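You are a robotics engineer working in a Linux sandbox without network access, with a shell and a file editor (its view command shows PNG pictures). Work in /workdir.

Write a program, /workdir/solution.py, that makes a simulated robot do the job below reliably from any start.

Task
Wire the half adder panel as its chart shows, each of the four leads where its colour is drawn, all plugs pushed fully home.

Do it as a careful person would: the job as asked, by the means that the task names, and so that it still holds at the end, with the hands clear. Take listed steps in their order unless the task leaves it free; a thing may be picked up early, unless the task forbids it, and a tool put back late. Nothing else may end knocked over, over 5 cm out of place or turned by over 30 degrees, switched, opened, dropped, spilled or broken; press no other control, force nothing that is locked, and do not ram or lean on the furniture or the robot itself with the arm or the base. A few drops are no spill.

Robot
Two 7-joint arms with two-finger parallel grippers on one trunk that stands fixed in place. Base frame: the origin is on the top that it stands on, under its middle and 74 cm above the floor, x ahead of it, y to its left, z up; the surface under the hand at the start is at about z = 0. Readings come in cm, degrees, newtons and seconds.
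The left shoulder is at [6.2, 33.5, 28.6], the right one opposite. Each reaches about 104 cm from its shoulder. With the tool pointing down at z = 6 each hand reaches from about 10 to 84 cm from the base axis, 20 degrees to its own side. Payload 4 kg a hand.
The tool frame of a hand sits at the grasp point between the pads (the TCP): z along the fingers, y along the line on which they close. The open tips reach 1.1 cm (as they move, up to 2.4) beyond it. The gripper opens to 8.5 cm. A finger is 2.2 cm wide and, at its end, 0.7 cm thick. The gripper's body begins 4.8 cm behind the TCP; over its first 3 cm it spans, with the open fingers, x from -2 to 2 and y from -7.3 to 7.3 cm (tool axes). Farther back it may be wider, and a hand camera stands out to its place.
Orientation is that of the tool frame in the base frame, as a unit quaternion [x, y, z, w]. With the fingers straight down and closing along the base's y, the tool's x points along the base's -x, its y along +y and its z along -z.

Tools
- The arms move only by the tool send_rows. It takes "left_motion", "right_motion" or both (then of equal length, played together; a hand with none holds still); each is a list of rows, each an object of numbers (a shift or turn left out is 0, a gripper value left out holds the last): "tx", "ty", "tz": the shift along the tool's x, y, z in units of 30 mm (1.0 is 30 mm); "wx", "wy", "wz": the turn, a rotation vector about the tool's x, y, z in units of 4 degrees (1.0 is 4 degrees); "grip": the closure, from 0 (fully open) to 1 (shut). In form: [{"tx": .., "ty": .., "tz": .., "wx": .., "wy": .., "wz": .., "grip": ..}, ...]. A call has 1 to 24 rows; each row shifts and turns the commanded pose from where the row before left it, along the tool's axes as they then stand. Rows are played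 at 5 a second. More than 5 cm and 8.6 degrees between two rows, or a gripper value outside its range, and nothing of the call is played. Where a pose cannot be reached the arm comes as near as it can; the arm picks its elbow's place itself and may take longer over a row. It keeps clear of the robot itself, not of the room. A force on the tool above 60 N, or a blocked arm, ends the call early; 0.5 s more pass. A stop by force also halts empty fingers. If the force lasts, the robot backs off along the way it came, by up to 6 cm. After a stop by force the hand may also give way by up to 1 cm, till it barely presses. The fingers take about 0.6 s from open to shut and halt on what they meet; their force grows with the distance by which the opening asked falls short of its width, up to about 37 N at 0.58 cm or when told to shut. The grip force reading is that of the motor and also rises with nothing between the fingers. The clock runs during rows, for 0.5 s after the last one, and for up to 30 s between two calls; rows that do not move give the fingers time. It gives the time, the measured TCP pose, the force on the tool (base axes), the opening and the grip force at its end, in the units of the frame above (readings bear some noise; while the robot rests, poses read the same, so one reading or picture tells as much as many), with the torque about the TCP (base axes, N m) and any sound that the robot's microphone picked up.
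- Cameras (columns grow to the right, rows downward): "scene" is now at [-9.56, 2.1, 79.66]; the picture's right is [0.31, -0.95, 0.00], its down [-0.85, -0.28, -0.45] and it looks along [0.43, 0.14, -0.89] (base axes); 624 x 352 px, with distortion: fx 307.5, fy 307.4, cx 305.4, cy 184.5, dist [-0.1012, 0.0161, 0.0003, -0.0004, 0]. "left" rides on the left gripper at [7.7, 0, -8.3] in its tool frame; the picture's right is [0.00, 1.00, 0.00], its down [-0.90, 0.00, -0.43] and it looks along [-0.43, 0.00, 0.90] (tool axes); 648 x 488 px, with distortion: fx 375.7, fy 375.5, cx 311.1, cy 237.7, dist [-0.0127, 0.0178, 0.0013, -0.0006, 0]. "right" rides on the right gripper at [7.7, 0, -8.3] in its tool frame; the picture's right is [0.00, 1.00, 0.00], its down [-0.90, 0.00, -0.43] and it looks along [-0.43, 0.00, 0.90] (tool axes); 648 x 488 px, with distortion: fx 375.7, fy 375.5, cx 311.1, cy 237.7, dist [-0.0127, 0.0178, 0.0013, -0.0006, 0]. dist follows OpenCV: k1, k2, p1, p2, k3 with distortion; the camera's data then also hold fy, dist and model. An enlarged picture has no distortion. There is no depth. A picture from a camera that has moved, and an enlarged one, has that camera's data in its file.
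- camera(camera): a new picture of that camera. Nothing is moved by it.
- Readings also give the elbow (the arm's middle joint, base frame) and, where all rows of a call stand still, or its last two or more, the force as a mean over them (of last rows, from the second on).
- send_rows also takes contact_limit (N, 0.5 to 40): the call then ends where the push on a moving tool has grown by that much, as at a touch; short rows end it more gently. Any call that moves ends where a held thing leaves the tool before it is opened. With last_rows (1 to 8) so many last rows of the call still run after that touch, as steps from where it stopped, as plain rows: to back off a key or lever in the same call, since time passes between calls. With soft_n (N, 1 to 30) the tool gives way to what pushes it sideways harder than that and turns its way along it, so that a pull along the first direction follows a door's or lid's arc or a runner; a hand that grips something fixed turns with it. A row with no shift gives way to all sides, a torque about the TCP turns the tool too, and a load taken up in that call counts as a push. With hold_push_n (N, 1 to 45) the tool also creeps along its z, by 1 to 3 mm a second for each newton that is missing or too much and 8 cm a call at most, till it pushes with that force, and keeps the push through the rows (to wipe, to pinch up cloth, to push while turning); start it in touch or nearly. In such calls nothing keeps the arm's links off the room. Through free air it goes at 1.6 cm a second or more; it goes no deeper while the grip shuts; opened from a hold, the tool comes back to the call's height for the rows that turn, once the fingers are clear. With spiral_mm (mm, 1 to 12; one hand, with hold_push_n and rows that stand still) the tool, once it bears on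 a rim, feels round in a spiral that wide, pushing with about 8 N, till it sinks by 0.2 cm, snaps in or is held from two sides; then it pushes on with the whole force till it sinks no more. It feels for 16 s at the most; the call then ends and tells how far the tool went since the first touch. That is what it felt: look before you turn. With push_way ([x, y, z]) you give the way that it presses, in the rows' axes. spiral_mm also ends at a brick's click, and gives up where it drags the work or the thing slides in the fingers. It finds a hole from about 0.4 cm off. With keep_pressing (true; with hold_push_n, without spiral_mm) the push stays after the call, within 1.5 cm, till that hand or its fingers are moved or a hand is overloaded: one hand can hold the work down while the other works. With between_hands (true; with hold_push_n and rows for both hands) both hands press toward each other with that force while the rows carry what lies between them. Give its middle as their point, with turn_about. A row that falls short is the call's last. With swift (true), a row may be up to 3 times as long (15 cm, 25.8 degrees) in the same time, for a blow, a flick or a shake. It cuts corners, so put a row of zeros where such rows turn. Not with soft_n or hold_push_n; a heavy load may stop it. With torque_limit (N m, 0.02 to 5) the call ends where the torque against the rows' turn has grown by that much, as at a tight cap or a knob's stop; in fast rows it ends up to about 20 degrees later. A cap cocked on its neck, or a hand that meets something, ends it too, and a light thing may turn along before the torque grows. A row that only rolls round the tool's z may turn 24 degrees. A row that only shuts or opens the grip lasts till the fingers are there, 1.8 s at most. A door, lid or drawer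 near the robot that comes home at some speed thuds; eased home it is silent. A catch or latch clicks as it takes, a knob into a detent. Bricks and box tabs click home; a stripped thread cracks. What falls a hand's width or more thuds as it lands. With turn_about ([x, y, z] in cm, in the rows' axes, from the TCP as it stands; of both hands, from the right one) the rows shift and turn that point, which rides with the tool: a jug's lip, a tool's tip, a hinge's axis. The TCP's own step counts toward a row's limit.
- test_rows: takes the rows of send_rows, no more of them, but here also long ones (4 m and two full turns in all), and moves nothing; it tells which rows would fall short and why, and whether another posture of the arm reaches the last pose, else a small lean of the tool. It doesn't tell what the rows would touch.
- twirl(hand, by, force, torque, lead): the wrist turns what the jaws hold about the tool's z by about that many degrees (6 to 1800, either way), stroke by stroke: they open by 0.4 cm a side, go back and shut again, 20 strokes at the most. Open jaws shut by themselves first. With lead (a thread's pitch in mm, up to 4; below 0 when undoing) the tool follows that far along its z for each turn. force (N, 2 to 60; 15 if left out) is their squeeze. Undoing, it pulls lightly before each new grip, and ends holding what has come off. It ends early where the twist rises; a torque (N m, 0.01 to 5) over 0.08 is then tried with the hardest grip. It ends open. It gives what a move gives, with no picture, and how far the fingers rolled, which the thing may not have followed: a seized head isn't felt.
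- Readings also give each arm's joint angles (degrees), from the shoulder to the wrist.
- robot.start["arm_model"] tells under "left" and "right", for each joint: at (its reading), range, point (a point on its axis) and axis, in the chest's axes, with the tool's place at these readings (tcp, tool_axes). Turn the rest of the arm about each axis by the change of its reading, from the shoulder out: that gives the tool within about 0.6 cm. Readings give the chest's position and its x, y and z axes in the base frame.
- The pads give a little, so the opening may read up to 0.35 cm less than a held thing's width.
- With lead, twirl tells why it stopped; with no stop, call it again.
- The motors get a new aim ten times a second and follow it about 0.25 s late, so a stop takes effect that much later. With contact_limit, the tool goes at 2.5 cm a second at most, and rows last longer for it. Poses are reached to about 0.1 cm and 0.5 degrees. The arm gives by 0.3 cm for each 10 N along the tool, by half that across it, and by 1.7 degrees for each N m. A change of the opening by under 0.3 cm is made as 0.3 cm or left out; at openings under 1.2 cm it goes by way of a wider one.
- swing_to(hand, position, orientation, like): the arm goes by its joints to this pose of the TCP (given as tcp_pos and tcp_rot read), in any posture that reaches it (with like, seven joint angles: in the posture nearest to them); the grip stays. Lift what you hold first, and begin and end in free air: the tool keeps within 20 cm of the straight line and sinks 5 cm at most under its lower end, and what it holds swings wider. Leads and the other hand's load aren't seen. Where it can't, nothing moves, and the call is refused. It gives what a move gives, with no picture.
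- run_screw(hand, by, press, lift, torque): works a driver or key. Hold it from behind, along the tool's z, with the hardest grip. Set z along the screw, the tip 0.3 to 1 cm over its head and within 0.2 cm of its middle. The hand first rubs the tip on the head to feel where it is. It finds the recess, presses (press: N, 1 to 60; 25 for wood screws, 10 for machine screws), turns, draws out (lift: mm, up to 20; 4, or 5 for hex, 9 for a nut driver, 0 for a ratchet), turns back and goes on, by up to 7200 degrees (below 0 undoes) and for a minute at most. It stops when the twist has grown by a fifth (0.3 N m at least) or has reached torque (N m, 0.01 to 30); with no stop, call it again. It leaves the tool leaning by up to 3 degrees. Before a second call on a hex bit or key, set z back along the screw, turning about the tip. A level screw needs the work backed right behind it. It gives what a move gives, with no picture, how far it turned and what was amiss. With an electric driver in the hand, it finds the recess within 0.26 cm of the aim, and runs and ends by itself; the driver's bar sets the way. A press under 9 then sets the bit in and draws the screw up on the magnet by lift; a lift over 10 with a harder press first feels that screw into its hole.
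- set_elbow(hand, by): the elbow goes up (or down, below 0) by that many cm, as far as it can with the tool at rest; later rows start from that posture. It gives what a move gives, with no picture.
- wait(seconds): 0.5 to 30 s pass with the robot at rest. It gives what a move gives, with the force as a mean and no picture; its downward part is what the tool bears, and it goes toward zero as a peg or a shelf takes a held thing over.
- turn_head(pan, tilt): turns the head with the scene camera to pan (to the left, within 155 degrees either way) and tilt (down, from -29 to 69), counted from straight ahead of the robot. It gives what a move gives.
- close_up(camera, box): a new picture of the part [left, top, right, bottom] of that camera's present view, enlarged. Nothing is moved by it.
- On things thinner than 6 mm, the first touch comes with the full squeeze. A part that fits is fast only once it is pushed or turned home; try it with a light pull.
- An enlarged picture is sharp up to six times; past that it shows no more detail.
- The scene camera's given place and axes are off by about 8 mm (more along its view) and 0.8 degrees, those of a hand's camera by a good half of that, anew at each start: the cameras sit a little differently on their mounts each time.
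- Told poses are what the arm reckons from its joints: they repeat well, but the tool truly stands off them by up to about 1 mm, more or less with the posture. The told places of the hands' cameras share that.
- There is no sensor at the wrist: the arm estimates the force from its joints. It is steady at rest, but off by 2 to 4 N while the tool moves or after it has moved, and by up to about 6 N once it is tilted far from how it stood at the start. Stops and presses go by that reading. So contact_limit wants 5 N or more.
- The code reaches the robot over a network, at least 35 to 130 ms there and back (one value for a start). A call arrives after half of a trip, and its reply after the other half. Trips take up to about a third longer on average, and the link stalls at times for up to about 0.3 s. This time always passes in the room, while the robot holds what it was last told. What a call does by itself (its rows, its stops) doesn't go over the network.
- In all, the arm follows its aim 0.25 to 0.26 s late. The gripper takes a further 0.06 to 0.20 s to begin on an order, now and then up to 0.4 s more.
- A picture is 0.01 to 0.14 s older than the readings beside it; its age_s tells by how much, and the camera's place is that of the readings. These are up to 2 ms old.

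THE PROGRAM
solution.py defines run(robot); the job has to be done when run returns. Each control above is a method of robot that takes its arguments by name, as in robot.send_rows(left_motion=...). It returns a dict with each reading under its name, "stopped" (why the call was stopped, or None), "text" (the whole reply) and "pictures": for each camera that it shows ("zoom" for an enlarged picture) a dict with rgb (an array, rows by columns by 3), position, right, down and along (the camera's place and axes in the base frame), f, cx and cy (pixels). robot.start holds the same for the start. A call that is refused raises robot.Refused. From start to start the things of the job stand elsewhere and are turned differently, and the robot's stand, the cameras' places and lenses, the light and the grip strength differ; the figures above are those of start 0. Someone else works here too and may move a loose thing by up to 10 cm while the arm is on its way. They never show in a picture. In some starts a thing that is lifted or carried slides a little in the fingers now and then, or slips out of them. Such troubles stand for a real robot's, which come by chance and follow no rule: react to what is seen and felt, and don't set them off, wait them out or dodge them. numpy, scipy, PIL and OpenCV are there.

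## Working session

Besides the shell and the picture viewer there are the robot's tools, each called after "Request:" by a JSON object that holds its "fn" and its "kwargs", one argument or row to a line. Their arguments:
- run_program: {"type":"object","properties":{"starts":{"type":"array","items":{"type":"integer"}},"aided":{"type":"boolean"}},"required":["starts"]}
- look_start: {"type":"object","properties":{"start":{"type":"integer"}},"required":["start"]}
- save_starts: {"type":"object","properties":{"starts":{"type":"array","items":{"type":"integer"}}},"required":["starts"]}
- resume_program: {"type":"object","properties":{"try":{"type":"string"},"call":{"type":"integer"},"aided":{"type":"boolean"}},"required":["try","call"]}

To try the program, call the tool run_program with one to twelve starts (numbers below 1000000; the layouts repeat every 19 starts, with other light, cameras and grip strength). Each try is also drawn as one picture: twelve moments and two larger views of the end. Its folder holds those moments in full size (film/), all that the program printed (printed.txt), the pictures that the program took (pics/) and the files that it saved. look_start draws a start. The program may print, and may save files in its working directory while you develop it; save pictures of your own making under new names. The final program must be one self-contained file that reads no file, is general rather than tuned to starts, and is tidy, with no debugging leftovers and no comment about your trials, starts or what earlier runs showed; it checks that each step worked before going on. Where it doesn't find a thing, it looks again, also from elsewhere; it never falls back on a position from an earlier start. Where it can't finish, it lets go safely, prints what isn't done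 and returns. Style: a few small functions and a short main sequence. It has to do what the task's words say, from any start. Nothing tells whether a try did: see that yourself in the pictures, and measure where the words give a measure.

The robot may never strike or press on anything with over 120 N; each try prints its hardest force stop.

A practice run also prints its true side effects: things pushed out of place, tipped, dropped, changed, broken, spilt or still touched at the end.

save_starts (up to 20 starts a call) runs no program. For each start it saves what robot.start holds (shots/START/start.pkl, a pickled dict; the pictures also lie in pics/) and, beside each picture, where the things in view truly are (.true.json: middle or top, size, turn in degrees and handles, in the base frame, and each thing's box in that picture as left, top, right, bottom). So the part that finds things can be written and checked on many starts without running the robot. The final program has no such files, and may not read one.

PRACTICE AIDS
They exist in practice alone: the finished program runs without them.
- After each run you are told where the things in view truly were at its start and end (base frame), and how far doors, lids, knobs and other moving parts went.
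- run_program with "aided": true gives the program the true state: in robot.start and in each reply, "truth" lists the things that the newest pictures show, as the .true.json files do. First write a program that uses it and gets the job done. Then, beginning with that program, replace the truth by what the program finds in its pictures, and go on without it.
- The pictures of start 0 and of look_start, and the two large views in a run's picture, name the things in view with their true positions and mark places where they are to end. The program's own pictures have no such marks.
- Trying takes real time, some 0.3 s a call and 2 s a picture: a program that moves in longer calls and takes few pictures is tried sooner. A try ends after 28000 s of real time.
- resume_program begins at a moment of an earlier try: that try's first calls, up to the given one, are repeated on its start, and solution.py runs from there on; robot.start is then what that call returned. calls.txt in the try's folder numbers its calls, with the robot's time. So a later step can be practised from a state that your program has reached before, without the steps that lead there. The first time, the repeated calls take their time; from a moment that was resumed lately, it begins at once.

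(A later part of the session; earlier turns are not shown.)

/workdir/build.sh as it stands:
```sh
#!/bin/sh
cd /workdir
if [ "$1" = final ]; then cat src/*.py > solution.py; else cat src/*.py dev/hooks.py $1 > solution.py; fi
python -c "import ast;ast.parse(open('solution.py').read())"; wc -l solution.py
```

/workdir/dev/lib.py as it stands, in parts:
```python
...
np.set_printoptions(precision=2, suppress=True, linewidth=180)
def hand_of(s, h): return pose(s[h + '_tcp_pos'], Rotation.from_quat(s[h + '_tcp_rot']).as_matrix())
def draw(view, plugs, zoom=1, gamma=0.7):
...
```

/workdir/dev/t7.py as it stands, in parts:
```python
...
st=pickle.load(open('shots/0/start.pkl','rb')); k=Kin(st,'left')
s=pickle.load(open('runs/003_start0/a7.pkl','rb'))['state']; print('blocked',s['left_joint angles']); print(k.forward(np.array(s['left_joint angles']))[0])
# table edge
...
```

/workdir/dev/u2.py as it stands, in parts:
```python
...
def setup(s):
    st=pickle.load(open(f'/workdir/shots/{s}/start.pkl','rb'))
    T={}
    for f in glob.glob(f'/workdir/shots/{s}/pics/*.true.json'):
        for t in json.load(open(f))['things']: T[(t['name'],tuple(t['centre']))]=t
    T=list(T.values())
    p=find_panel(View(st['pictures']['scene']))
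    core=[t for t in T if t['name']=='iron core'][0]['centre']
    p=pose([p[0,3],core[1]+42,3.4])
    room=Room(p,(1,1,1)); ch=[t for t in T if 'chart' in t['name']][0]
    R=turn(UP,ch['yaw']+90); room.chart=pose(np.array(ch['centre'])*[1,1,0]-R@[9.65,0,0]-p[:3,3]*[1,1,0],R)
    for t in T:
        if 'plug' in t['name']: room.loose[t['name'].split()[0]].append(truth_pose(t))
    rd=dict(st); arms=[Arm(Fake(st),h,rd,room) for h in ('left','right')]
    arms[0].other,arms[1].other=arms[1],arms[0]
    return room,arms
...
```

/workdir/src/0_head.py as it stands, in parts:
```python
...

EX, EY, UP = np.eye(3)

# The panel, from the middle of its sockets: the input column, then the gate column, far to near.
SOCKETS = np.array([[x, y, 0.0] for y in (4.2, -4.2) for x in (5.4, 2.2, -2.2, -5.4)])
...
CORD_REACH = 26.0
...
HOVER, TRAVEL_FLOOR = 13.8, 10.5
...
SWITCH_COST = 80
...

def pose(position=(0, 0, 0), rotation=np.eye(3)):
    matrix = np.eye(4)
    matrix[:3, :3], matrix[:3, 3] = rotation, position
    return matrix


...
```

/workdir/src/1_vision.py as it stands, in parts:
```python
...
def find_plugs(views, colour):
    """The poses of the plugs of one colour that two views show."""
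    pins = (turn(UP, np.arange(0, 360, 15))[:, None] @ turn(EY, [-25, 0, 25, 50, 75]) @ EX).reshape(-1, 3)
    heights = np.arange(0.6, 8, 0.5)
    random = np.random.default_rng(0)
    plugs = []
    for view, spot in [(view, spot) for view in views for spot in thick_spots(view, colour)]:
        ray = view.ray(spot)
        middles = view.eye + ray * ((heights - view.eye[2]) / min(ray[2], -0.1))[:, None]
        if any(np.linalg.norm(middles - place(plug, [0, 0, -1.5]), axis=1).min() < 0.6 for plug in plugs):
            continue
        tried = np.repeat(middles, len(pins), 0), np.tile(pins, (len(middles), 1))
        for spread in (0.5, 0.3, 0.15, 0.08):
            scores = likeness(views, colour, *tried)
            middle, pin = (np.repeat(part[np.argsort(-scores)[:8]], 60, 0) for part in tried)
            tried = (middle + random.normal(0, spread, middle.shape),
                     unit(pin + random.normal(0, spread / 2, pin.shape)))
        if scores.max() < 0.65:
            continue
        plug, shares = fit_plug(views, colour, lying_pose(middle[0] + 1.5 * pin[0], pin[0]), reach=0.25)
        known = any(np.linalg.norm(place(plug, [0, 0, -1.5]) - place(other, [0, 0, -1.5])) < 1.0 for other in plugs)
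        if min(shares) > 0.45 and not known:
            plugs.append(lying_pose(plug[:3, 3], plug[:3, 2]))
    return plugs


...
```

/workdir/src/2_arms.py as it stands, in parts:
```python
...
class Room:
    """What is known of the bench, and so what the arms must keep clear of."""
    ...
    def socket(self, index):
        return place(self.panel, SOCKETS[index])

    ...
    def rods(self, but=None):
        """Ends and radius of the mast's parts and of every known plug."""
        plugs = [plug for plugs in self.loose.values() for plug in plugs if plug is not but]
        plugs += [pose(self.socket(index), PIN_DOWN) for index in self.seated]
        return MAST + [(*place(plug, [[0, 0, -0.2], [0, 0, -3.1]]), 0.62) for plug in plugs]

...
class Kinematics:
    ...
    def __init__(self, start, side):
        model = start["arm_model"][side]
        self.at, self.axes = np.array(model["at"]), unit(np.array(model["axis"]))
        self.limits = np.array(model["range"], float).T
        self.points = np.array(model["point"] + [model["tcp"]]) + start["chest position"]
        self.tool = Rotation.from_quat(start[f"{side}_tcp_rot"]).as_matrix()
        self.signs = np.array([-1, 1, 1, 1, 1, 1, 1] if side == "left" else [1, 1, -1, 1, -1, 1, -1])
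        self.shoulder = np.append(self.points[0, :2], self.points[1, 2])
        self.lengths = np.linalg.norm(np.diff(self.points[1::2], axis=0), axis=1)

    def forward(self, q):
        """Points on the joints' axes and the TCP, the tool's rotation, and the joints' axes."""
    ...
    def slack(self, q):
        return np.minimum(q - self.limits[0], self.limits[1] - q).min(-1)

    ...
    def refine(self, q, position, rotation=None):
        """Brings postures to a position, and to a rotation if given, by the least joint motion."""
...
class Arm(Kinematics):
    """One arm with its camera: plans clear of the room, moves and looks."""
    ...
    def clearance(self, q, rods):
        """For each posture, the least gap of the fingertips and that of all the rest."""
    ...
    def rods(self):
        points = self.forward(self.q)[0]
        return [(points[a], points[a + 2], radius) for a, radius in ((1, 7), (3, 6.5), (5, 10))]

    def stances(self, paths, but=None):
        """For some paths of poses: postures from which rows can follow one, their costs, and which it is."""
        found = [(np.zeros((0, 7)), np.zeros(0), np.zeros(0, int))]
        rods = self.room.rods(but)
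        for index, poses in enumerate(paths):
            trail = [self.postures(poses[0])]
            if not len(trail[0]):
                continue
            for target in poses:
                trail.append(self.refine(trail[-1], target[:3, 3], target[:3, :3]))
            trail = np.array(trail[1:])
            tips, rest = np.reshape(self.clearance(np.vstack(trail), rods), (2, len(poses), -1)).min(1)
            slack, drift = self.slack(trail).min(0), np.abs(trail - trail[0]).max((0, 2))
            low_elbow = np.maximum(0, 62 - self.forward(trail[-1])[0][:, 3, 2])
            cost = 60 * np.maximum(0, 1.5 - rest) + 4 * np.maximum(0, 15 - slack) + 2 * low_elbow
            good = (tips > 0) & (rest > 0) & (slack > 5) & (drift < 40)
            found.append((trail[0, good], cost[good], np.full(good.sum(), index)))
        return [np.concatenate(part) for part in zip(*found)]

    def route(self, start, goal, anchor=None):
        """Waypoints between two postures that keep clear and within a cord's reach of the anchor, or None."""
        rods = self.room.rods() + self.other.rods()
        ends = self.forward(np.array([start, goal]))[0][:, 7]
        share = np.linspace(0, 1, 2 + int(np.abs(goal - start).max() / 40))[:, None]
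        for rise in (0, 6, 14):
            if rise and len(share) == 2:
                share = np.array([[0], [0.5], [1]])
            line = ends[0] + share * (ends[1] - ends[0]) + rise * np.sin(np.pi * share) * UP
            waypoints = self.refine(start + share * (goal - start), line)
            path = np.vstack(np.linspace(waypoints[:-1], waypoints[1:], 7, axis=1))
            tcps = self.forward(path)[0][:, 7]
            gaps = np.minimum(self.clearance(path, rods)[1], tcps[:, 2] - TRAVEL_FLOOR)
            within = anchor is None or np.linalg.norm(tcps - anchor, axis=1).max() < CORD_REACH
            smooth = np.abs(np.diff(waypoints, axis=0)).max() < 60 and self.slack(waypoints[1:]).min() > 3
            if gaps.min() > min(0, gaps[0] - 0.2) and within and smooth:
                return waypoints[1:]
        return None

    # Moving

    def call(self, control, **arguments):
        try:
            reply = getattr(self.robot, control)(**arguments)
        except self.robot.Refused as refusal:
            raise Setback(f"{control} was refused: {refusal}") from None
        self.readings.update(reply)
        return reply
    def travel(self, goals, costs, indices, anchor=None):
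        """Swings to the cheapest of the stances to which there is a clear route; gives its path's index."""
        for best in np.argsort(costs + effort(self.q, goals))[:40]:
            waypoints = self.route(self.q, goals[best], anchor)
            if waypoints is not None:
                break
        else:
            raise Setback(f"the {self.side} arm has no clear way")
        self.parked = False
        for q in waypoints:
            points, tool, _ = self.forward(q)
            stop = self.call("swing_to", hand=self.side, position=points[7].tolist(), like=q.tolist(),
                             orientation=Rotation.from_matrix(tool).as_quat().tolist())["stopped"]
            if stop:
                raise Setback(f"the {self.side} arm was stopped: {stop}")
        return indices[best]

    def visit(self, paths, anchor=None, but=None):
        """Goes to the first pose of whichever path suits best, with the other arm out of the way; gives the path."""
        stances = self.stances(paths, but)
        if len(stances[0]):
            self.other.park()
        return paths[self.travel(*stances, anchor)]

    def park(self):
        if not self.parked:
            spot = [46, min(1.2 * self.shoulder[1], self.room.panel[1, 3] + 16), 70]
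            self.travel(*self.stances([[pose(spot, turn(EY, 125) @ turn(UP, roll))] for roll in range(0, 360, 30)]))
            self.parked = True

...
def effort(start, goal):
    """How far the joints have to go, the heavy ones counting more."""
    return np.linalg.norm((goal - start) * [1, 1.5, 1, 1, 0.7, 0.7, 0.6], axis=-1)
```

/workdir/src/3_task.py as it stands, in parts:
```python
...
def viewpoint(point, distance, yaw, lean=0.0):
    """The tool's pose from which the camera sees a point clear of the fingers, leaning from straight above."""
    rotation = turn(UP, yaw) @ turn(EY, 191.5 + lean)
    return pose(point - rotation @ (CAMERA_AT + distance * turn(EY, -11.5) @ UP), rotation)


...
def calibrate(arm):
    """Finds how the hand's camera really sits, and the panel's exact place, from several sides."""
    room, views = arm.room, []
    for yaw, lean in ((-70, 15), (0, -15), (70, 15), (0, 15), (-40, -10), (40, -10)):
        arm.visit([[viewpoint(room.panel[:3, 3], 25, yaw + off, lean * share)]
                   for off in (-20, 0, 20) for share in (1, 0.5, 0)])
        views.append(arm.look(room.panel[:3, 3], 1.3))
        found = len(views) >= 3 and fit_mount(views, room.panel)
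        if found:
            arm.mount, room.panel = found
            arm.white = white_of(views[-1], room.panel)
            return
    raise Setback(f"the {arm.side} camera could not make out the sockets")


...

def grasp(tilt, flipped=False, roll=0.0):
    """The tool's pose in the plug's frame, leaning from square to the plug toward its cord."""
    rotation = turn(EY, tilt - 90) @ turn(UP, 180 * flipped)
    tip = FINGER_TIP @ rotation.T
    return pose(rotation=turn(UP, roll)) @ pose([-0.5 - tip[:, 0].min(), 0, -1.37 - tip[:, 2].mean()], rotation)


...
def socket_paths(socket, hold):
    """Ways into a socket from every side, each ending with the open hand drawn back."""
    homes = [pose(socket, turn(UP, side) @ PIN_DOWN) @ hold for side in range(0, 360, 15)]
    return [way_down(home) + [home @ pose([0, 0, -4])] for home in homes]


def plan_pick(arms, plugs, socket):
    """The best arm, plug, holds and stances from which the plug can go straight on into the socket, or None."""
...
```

```bash
cd /workdir; python - <<'E'
s=open('/workdir/src/2_arms.py').read()
a=s.index("    def route(self"); b=s.index("    # Moving")
s=s[:a]+'''    def route(self, goal, detour, anchor):
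        """Waypoints to a posture, bent at random by some detour from 0 to 1; None unless they keep clear.

        The TCP keeps near a straight line and within a cord's reach of the anchor, if there is one.
        """
        start = self.q
        ends = self.forward(np.array([start, goal]))[0][:, 7]
        share = np.linspace(0, 1, 2 + max(int(np.abs(goal - start).max() / 40), detour > 0))[:, None]
        bend = detour * np.sin(np.pi * share)
        line = ends[0] + share * (ends[1] - ends[0]) + bend * RANDOM.normal([0, 0, 6], 7)
        waypoints = self.refine(start + share * (goal - start) + bend * RANDOM.normal(0, 20, 7), line)
        path = np.vstack(np.linspace(waypoints[:-1], waypoints[1:], 7, axis=1))
        tcps = self.forward(path)[0][:, 7]
        gaps = np.minimum(self.clearance(path, self.room.rods() + self.other.rods())[1], tcps[:, 2] - TRAVEL_FLOOR)
        within = anchor is None or np.linalg.norm(tcps - anchor, axis=1).max() < CORD_REACH
        smooth = np.abs(np.diff(waypoints, axis=0)).max() < 60 and self.slack(waypoints[1:]).min() > 3
        return waypoints[1:] if gaps.min() > min(0, gaps[0] - 0.2) and within and smooth else None

'''+s[b:]
s=s.replace('''        for best in np.argsort(costs + effort(self.q, goals))[:40]:
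            waypoints = self.route(self.q, goals[best], anchor)
''','''        ranking = np.argsort(costs + effort(self.q, goals))
        for attempt in range(400 if len(goals) else 0):
            best = RANDOM.choice(ranking[:1 + attempt // 5])
            waypoints = self.route(goals[best], min(1, attempt / 30) * RANDOM.random(), anchor)
''')
s=s.replace('''            low_elbow = np.maximum(0, 62 - self.forward(trail[-1])[0][:, 3, 2])
            cost = 60 * np.maximum(0, 1.5 - rest) + 4 * np.maximum(0, 15 - slack) + 2 * low_elbow
''','''            elbow_aside = self.forward(trail[-1])[2][:, 3, 2]
            cost = 60 * np.maximum(0, 1.5 - rest) + 4 * np.maximum(0, 15 - slack) + 200 * elbow_aside ** 2
''')
open('/workdir/src/2_arms.py','w').write(s)
s=open('/workdir/src/0_head.py').read()
s=s.replace("EX, EY, UP = np.eye(3)\n","EX, EY, UP = np.eye(3)\nRANDOM = np.random.default_rng(0)\n")
open('/workdir/src/0_head.py','w').write(s)
s=open('/workdir/src/1_vision.py').read()
s=s.replace("    random = np.random.default_rng(0)\n","").replace("random.normal","RANDOM.normal")
open('/workdir/src/1_vision.py','w').write(s)
s=open('/workdir/src/3_task.py').read()
s=s.replace('''    for yaw, lean in ((-70, 15), (0, -15), (70, 15), (0, 15), (-40, -10), (40, -10)):
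        arm.visit([[viewpoint(room.panel[:3, 3], 25, yaw + off, lean * share)]
                   for off in (-20, 0, 20) for share in (1, 0.5, 0)])
''','''    for lean in (15, -15, 15, 0, -15):
        targets = [viewpoint(room.panel[:3, 3], 25, yaw, lean) for yaw in range(0, 360, 15)]
        arm.visit([[target] for target in targets if all(target[:3, 1] @ v.hand[:3, 1] < 0.6 for v in views[-2:])])
''')
open('/workdir/src/3_task.py','w').write(s)
E
cat > dev/u3.py <<'E'
src=open('/workdir/dev/u2.py').read().split("def grasp")[0].replace("Room(p,(1,1,1))","Room(p)")
exec(src)
for s in range(19):
    room,arms=setup(s); t=time.time(); rd=arms[0].readings; N=[0]
    def fake(self, control, **k):
        if control=='swing_to':
            N[0]+=1
            q=np.array(k['like']); rd[self.side+'_joint angles']=q; rd[self.side+'_tcp_pos']=k['position']; rd[self.side+'_tcp_rot']=k['orientation']
        return {'stopped':None}
    Arm.call=fake
    def n(): r=N[0]; N[0]=0; return r
    out=[]
    ch=room.chart; room.chart=None
    for a in arms: a.park(); out.append(n())
    room.chart=ch
    for a in arms:
      hands=[]
      for lean in (15,-15,15):
        targets = [viewpoint(room.panel[:3, 3], 25, yaw, lean) for yaw in range(0, 360, 15)]
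        hands.append(a.visit([[t] for t in targets if all(t[:3, 1] @ v[:3, 1] < 0.6 for v in hands[-2:])])[0]); out.append(n())
    wiring='red yellow blue green red blue yellow green'.split()
    for index in (4, 0, 1, 5, 2, 6, 7, 3):
        c=wiring[index]
        if not room.loose[c]: out.append('none'); continue
        spot=room.panel[:3,3]*[1,1,0]+[-6,-19 if c in('red','green') else 16,0]
        paths = [[viewpoint(spot + end * EX, 42, yaw, lean) for end in (-4.5, 4.5)] for yaw in (-105, -90, -75, 75, 90, 105) for lean in (-10, 0, 10)]
        arm = min(arms, key=lambda arm: arm.stances(paths)[1].min(initial=1e3) + SWITCH_COST * arm.parked)
        try:
            arm.visit(paths); o=f'{index}:{arm.side[0]}{n()}'
            plan=plan_pick(arms,room.loose[c],room.socket(index))
            if plan is None: out.append(o+' NOPLAN'); room.seated[index]=c; continue
            arm,plug,holds,st=plan; arm.other.park(); i=arm.travel(*st); o+=f' {arm.side[0]}{n()}'
            room.loose[c]=[p for p in room.loose[c] if p is not plug]
            home=arm.visit(socket_paths(room.socket(index),holds[i//2]))[3]; f=home@np.linalg.inv(holds[i//2])
            o+=f' {n()}@{np.degrees(np.arctan2(f[1,0],f[0,0])):.0f}'; room.seated[index]=c; out.append(o)
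        except Setback as e: out.append(f'{index} {e}')
    print(s,out,'%.0f'%(time.time()-t))
E
python dev/u3.py
```

```text
0 [2, 1, 2, 3, 5, 4, 1, 3, '4:r2 NOPLAN', '0:r1 NOPLAN', '1:r1 r3 3@180', '5:r2 r3 3@120', '2:r1 l10 5@-90', '6:l5 l2 5@-90', '7:l1 l4 4@-90', '3:l1 l4 4@-90'] 29
1 [2, 1, 2, 1, 4, 4, 1, 4, '4:r2 r4 3@150', '0:r2 r3 3@180', '1:r2 r3 3@180', '5:r2 r3 2@120', '2:r1 r2 3@180', '6:r2 NOPLAN', '7:r1 r4 3@165', '3:r2 NOPLAN'] 29
2 [1, 1, 2, 3, 6, 4, 2, 4, '4:r2 r4 3@-120', '0:r3 r2 3@-105', '1:r3 r2 3@-150', '5:r2 l10 4@90', '2:l2 l3 5@-90', 'none', '7:l1 l4 4@-60', '3:l2 l4 4@-90'] 22
3 [1, 1, 3, 1, 2, 5, 1, 4, '4:r2 r4 3@135', '0:r2 r3 3@180', '1:r2 r3 3@-165', '5:r3 r3 2@120', '2:r1 r3 3@-165', '6:r2 r3 3@180', '7:r2 r4 4@105', '3:r2 r4 3@-165'] 30
4 [2, 2, 2, 3, 5, 4, 1, 3, '4:r2 r4 3@150', '0:r2 r3 3@-105', '1:r3 r3 3@180', '5:r2 r3 3@165', '2:r2 l10 5@-90', '6:l5 l8 4@-120', '7:l1 l3 3@-90', '3:l1 l3 3@-105'] 29
5 [2, 1, 2, 1, 4, 4, 1, 3, '4:r2 r4 3@135', '0:r2 NOPLAN', '1:r1 r3 2@135', '5:r2 r2 2@135', '2 the left arm has no clear way', '6 the left arm has no clear way', '7:l1 l5 4@-90', '3:l1 l4 4@-75'] 34
6 [1, 1, 2, 3, 5, 4, 1, 4, '4:r2 NOPLAN', '0:r1 NOPLAN', '1:r1 r4 3@180', '5:r2 r3 3@120', '2:r1 r3 3@180', '6:r2 r4 3@165', '7:r2 r3 3@165', '3:r2 r3 3@180'] 30
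7 [2, 1, 2, 3, 5, 4, 1, 4, '4:r2 r4 3@135', '0:r2 r3 3@135', '1:r2 r3 3@180', '5:r2 r3 2@120', '2:r1 r2 3@180', '6:r2 r4 3@165', '7:r2 r3 3@165', '3:r2 r3 3@180'] 29
8 [2, 1, 2, 3, 6, 4, 1, 3, '4:r2 r3 3@165', '0:r2 NOPLAN', '1:r1 r3 3@180', '5:r2 l10 5@-90', '2:l3 NOPLAN', '6:l1 l6 5@-90', '7:l1 NOPLAN', '3:l1 NOPLAN'] 29
9 [2, 1, 2, 3, 5, 4, 1, 3, '4:r2 r4 3@150', '0:r2 r3 3@180', '1:r2 r4 3@180', '5:r2 r3 2@120', '2:r1 r3 3@180', '6:r2 r3 3@165', '7:r2 r3 4@165', '3:r2 NOPLAN'] 30
10 [2, 1, 2, 3, 6, 4, 1, 3, '4:r2 r4 3@150', '0:r2 r3 3@180', '1:r2 r3 2@135', '5:r2 l4 4@-105', '2:l2 l6 5@-90', '6:l2 l3 4@-120', '7:l1 l3 3@-90', '3:l1 l3 4@-90'] 30
11 [2, 1, 2, 3, 5, 4, 1, 3, '4:r2 r4 3@135', '0:r2 r3 3@180', '1:r2 r3 3@180', '5:r2 r3 2@120', '2:r1 l10 5@-90', '6:l5 l1 5@-90', '7:l1 l3 3@-90', '3:l1 l3 3@-105'] 31
12 [1, 1, 2, 3, 5, 4, 1, 3, '4:r2 r4 3@150', '0:r2 r3 3@-105', '1:r3 l3 4@-90', '5:l5 l8 3@-120', '2:l5 l8 4@-90', '6:l5 l2 5@-90', '7:l1 NOPLAN', '3:l1 NOPLAN'] 30
13 [2, 1, 3, 2, 2, 5, 1, 4, '4:r2 NOPLAN', '0:r1 NOPLAN', '1:r1 r3 4@-165', '5:r2 l5 5@-90', 'none', '6:l5 l2 5@-90', '7:l1 NOPLAN', '3:l1 NOPLAN'] 26
14 [2, 2, 3, 1, 7, 4, 1, 3, '4:r2 r3 3@150', '0:r2 r3 3@180', '1:r2 l10 5@-90', '5:l2 l7 4@90', '2:l2 NOPLAN', '6:l1 l3 4@75', '7:l3 l2 4@-90', '3:l1 l4 4@-90'] 30
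15 [2, 1, 3, 2, 2, 4, 2, 4, '4:r2 r4 3@180', '0:r2 r3 3@-105', '1:r3 NOPLAN', '5:r1 l4 5@-90', '2:l2 NOPLAN', '6:l1 NOPLAN', '7:l1 l5 4@-90', '3:l1 l4 4@-90'] 28
16 [1, 1, 2, 3, 5, 4, 1, 3, '4:r2 r4 3@150', '0:r2 r3 3@-105', '1:r3 l9 5@-90', '5:l5 l1 5@-105', '2:l5 NOPLAN', '6:l1 l2 5@-90', '7:l1 l4 4@-105', '3:l1 l4 4@-90'] 30
17 [2, 2, 3, 2, 2, 6, 1, 3, '4:r2 r4 3@135', '0:r2 r3 3@180', '1:r2 l5 6@-90', '5:l5 l2 4@90', '2:l4 NOPLAN', '6:l1 l2 5@-90', '7:l1 l4 3@-90', '3:l1 l3 3@-90'] 30Traceback (most recent call last):
  File "/workdir/dev/u3.py", line 20, in <module>
    hands.append(a.visit([[t] for t in targets if all(t[:3, 1] @ v[:3, 1] < 0.6 for v in hands[-2:])])[0]); out.append(n())
                 ~~~~~~~^^^^^^^^^^^^^^^^^^^^^^^^^^^^^^^^^^^^^^^^^^^^^^^^^^^^^^^^^^^^^^^^^^^^^^^^^^^^^^
  File "<string>", line 598, in visit
  File "<string>", line 583, in travel
Setback: the right arm has no clear way
```

```bash
cd /workdir; ./build.sh
```

```text
1002 solution.py
```

Request:
{"fn": "run_program", "kwargs": {
  "starts": [3],
  "aided": true
}}

```text
start 3: the program ran to its end; ended at 559 s after 334 calls; force stops 0; side effects: none; picture: runs/008_start3/film.png
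truly, at the start (base frame, cm): red patch lead middle [26.5, 2.2, 2.8]; red banana plug middle [16.2, 2.7, 0.6], turned -79.0 degrees; red banana plug middle [17.0, -1.2, 0.6], turned -79.0 degrees; yellow patch lead middle [26.5, 23.8, 0.4]; yellow banana plug middle [16.3, 25.1, 0.6], turned -98.0 degrees; yellow banana plug middle [15.8, 21.2, 0.6], turned -98.0 degrees; blue patch lead middle [25.4, 27.8, 0.3]; blue banana plug middle [16.5, 34.0, 0.6], turned -114.0 degrees; blue banana plug middle [14.8, 30.4, 0.6], turned -114.0 degrees; green patch lead middle [35.2, -5.4, 0.3]; green banana plug middle [24.6, -7.9, 0.6], turned -66.0 degrees; green banana plug middle [26.2, -11.6, 0.6], turned -66.0 degrees; half adder chart middle [58.5, 16.1, 13.3], turned -80.0 degrees; iron core middle [43.5, -29.0, 3.5], turned -85.0 degrees; thumb nut middle [35.5, -33.0, 0.8], turned 90.0 degrees; blue coil middle [27.0, -30.4, 2.3], turned -95.0 degrees
truly, at the end (base frame, cm): red patch lead middle [26.5, 2.2, 2.8]; red banana plug middle [16.2, 2.7, 0.6], turned -79.0 degrees; red banana plug middle [17.0, -1.2, 0.6], turned -79.0 degrees; yellow patch lead middle [26.5, 23.6, 0.3]; yellow banana plug middle [16.3, 24.9, 0.6], turned -100.0 degrees; yellow banana plug middle [15.6, 21.0, 0.6], turned -95.0 degrees; blue patch lead middle [38.5, 14.4, 8.8]; blue banana plug middle [30.3, 17.2, 4.5], turned -122.0 degrees; blue banana plug middle [34.7, 8.8, 4.5], turned -150.0 degrees; green patch lead middle [32.1, 13.9, 7.5]; green banana plug middle [27.1, 17.2, 4.5], turned 150.0 degrees; green banana plug middle [27.1, 8.8, 4.5], turned -105.0 degrees
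een 3
[  481| 587]  travel right n 659 i 6 q [ 50.   0.  -7. 103.  -1.  76.  48.] tcp [22.  -6.3 32.8]
[  483| 592]  find ['v066', 'v067'] red ['c=[16.1   2.57  1.02] yaw=-76.4 tilt=112.6', 'c=[16.79 -1.35  0.64] yaw=-78.0 tilt=100.4']  TRUE [16.2, 2.7, 0.6] -79.0 90; [17.0, -1.2, 0.6] -79.0 90
[  483| 593]  find ['v066', 'v067'] yellow ['c=[ 35.04 -34.1    0.35] yaw=18.2 tilt=79.4', 'c=[ 34.68 -33.03   1.58] yaw=176.1 tilt=170.2']  TRUE [16.3, 24.9, 0.6] -100.0 90; [15.6, 21.0, 0.6] -95.0 90
[  483| 593]  find ['v066', 'v067'] blue ['c=[ 25.26 -29.42   0.58] yaw=176.4 tilt=57.8', 'c=[ 24.57 -28.79   0.95] yaw=-71.4 tilt=24.2', 'c=[ 25.09 -32.15   0.79] yaw=-2.8 tilt=69.9']  TRUE [30.3, 17.2, 4.5] -122.0 1; [34.7, 8.8, 4.5] -150.0 1
[  483| 594]  find ['v066', 'v067'] green ['c=[23.68 -6.27  0.69] yaw=-48.5 tilt=85.1']  TRUE [23.8, -6.2, 0.8] 140.0 81; [27.1, 8.8, 4.5] -105.0 1
[  483| 597]  plan_pick -> ('right', 'c=[23.68 -6.27  0.69] yaw=-48.5 tilt=85.1')
[  497| 605]  travel right n 82 i 1 q [ 40.  50. -28.  84.   5.  88. 154.] tcp [21.7 -1.3 13.8]
[  498| 607]  fit ['v068', 'v069'] [0.42 0.93] c=[23.75 -6.21  0.79] yaw=-48.4 tilt=81.4 d [ 0.02 -0.   -0.11] [ 0.1 -3.7]  TRUE [23.8, -6.2, 0.8] 140.0 81
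[  502| 612]  fit ['v068', 'v069', 'v070'] [0.42 0.93 0.93] c=[23.75 -6.2   0.84] yaw=-48.3 tilt=80.3 d [ 0.03  0.   -0.02] [ 0.1 -1.1]  TRUE [23.8, -6.2, 0.8] 140.0 81
[  506| 615]  grip 1.24 40.8 F [0.5 1.2 2. ] tcp [24.99 -5.12  3.01]
[  520| 636]  travel right n 273 i 13 q [ 82.  39. -16. 107.  74.  56.  46.] tcp [25.2 16.6 14.5]
[  520| 638]  fit ['v072'] [0.57] c=[27.03 17.07 12.56] yaw=20.5 tilt=1.2 d [ 0.   -0.06 -0.01] [1.3 0. ]  TRUE [27.1, 17.1, 12.6] 150.0 2
[  520| 638]  sight_socket -> [27.01 17.08  3.39]
[  523| 644]  fit ['v073'] [0.74] c=[26.97 16.98  6.86] yaw=-149.5 tilt=0.5 d [ 0.02 -0.03  0.01] [-0.7  0.2]  TRUE [27.1, 17.1, 6.9] 150.0 2
[  523| 644]  sight_socket -> [27.04 17.1   3.36]
[  528| 652]  fit ['v074'] [0.65] c=[27.05 17.11  5.53] yaw=143.3 tilt=0.2 d [ 0.02  0.03 -0.03] [-0.2  0.3]  TRUE [27.2, 17.2, 5.6] 150.0 1
[  535| 661]   TEXT heard: snap
[  540| 667]  bear 23 F [-3.3 -6.4 21.8] zero -0.3 tcp [25.19 16.68  6.33]
[  546| 676]  bear 0 F [0.2 0.5 0.2] zero -0.3 tcp [25.25 16.68  6.37]
[  548| 679]  fit ['v075'] [0.86] c=[27.03 17.12  4.48] yaw=-25.0 tilt=0.1 d [ 0.01  0.02 -0.02] [0.1 0.1]  TRUE [27.1, 17.2, 4.5] 150.0 1
[  559| 686]  travel right n 574 i 4 q [ 43. -20.  30.  69.  18.  73.  55.] tcp [ 46.  -39.5  69.9]
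```

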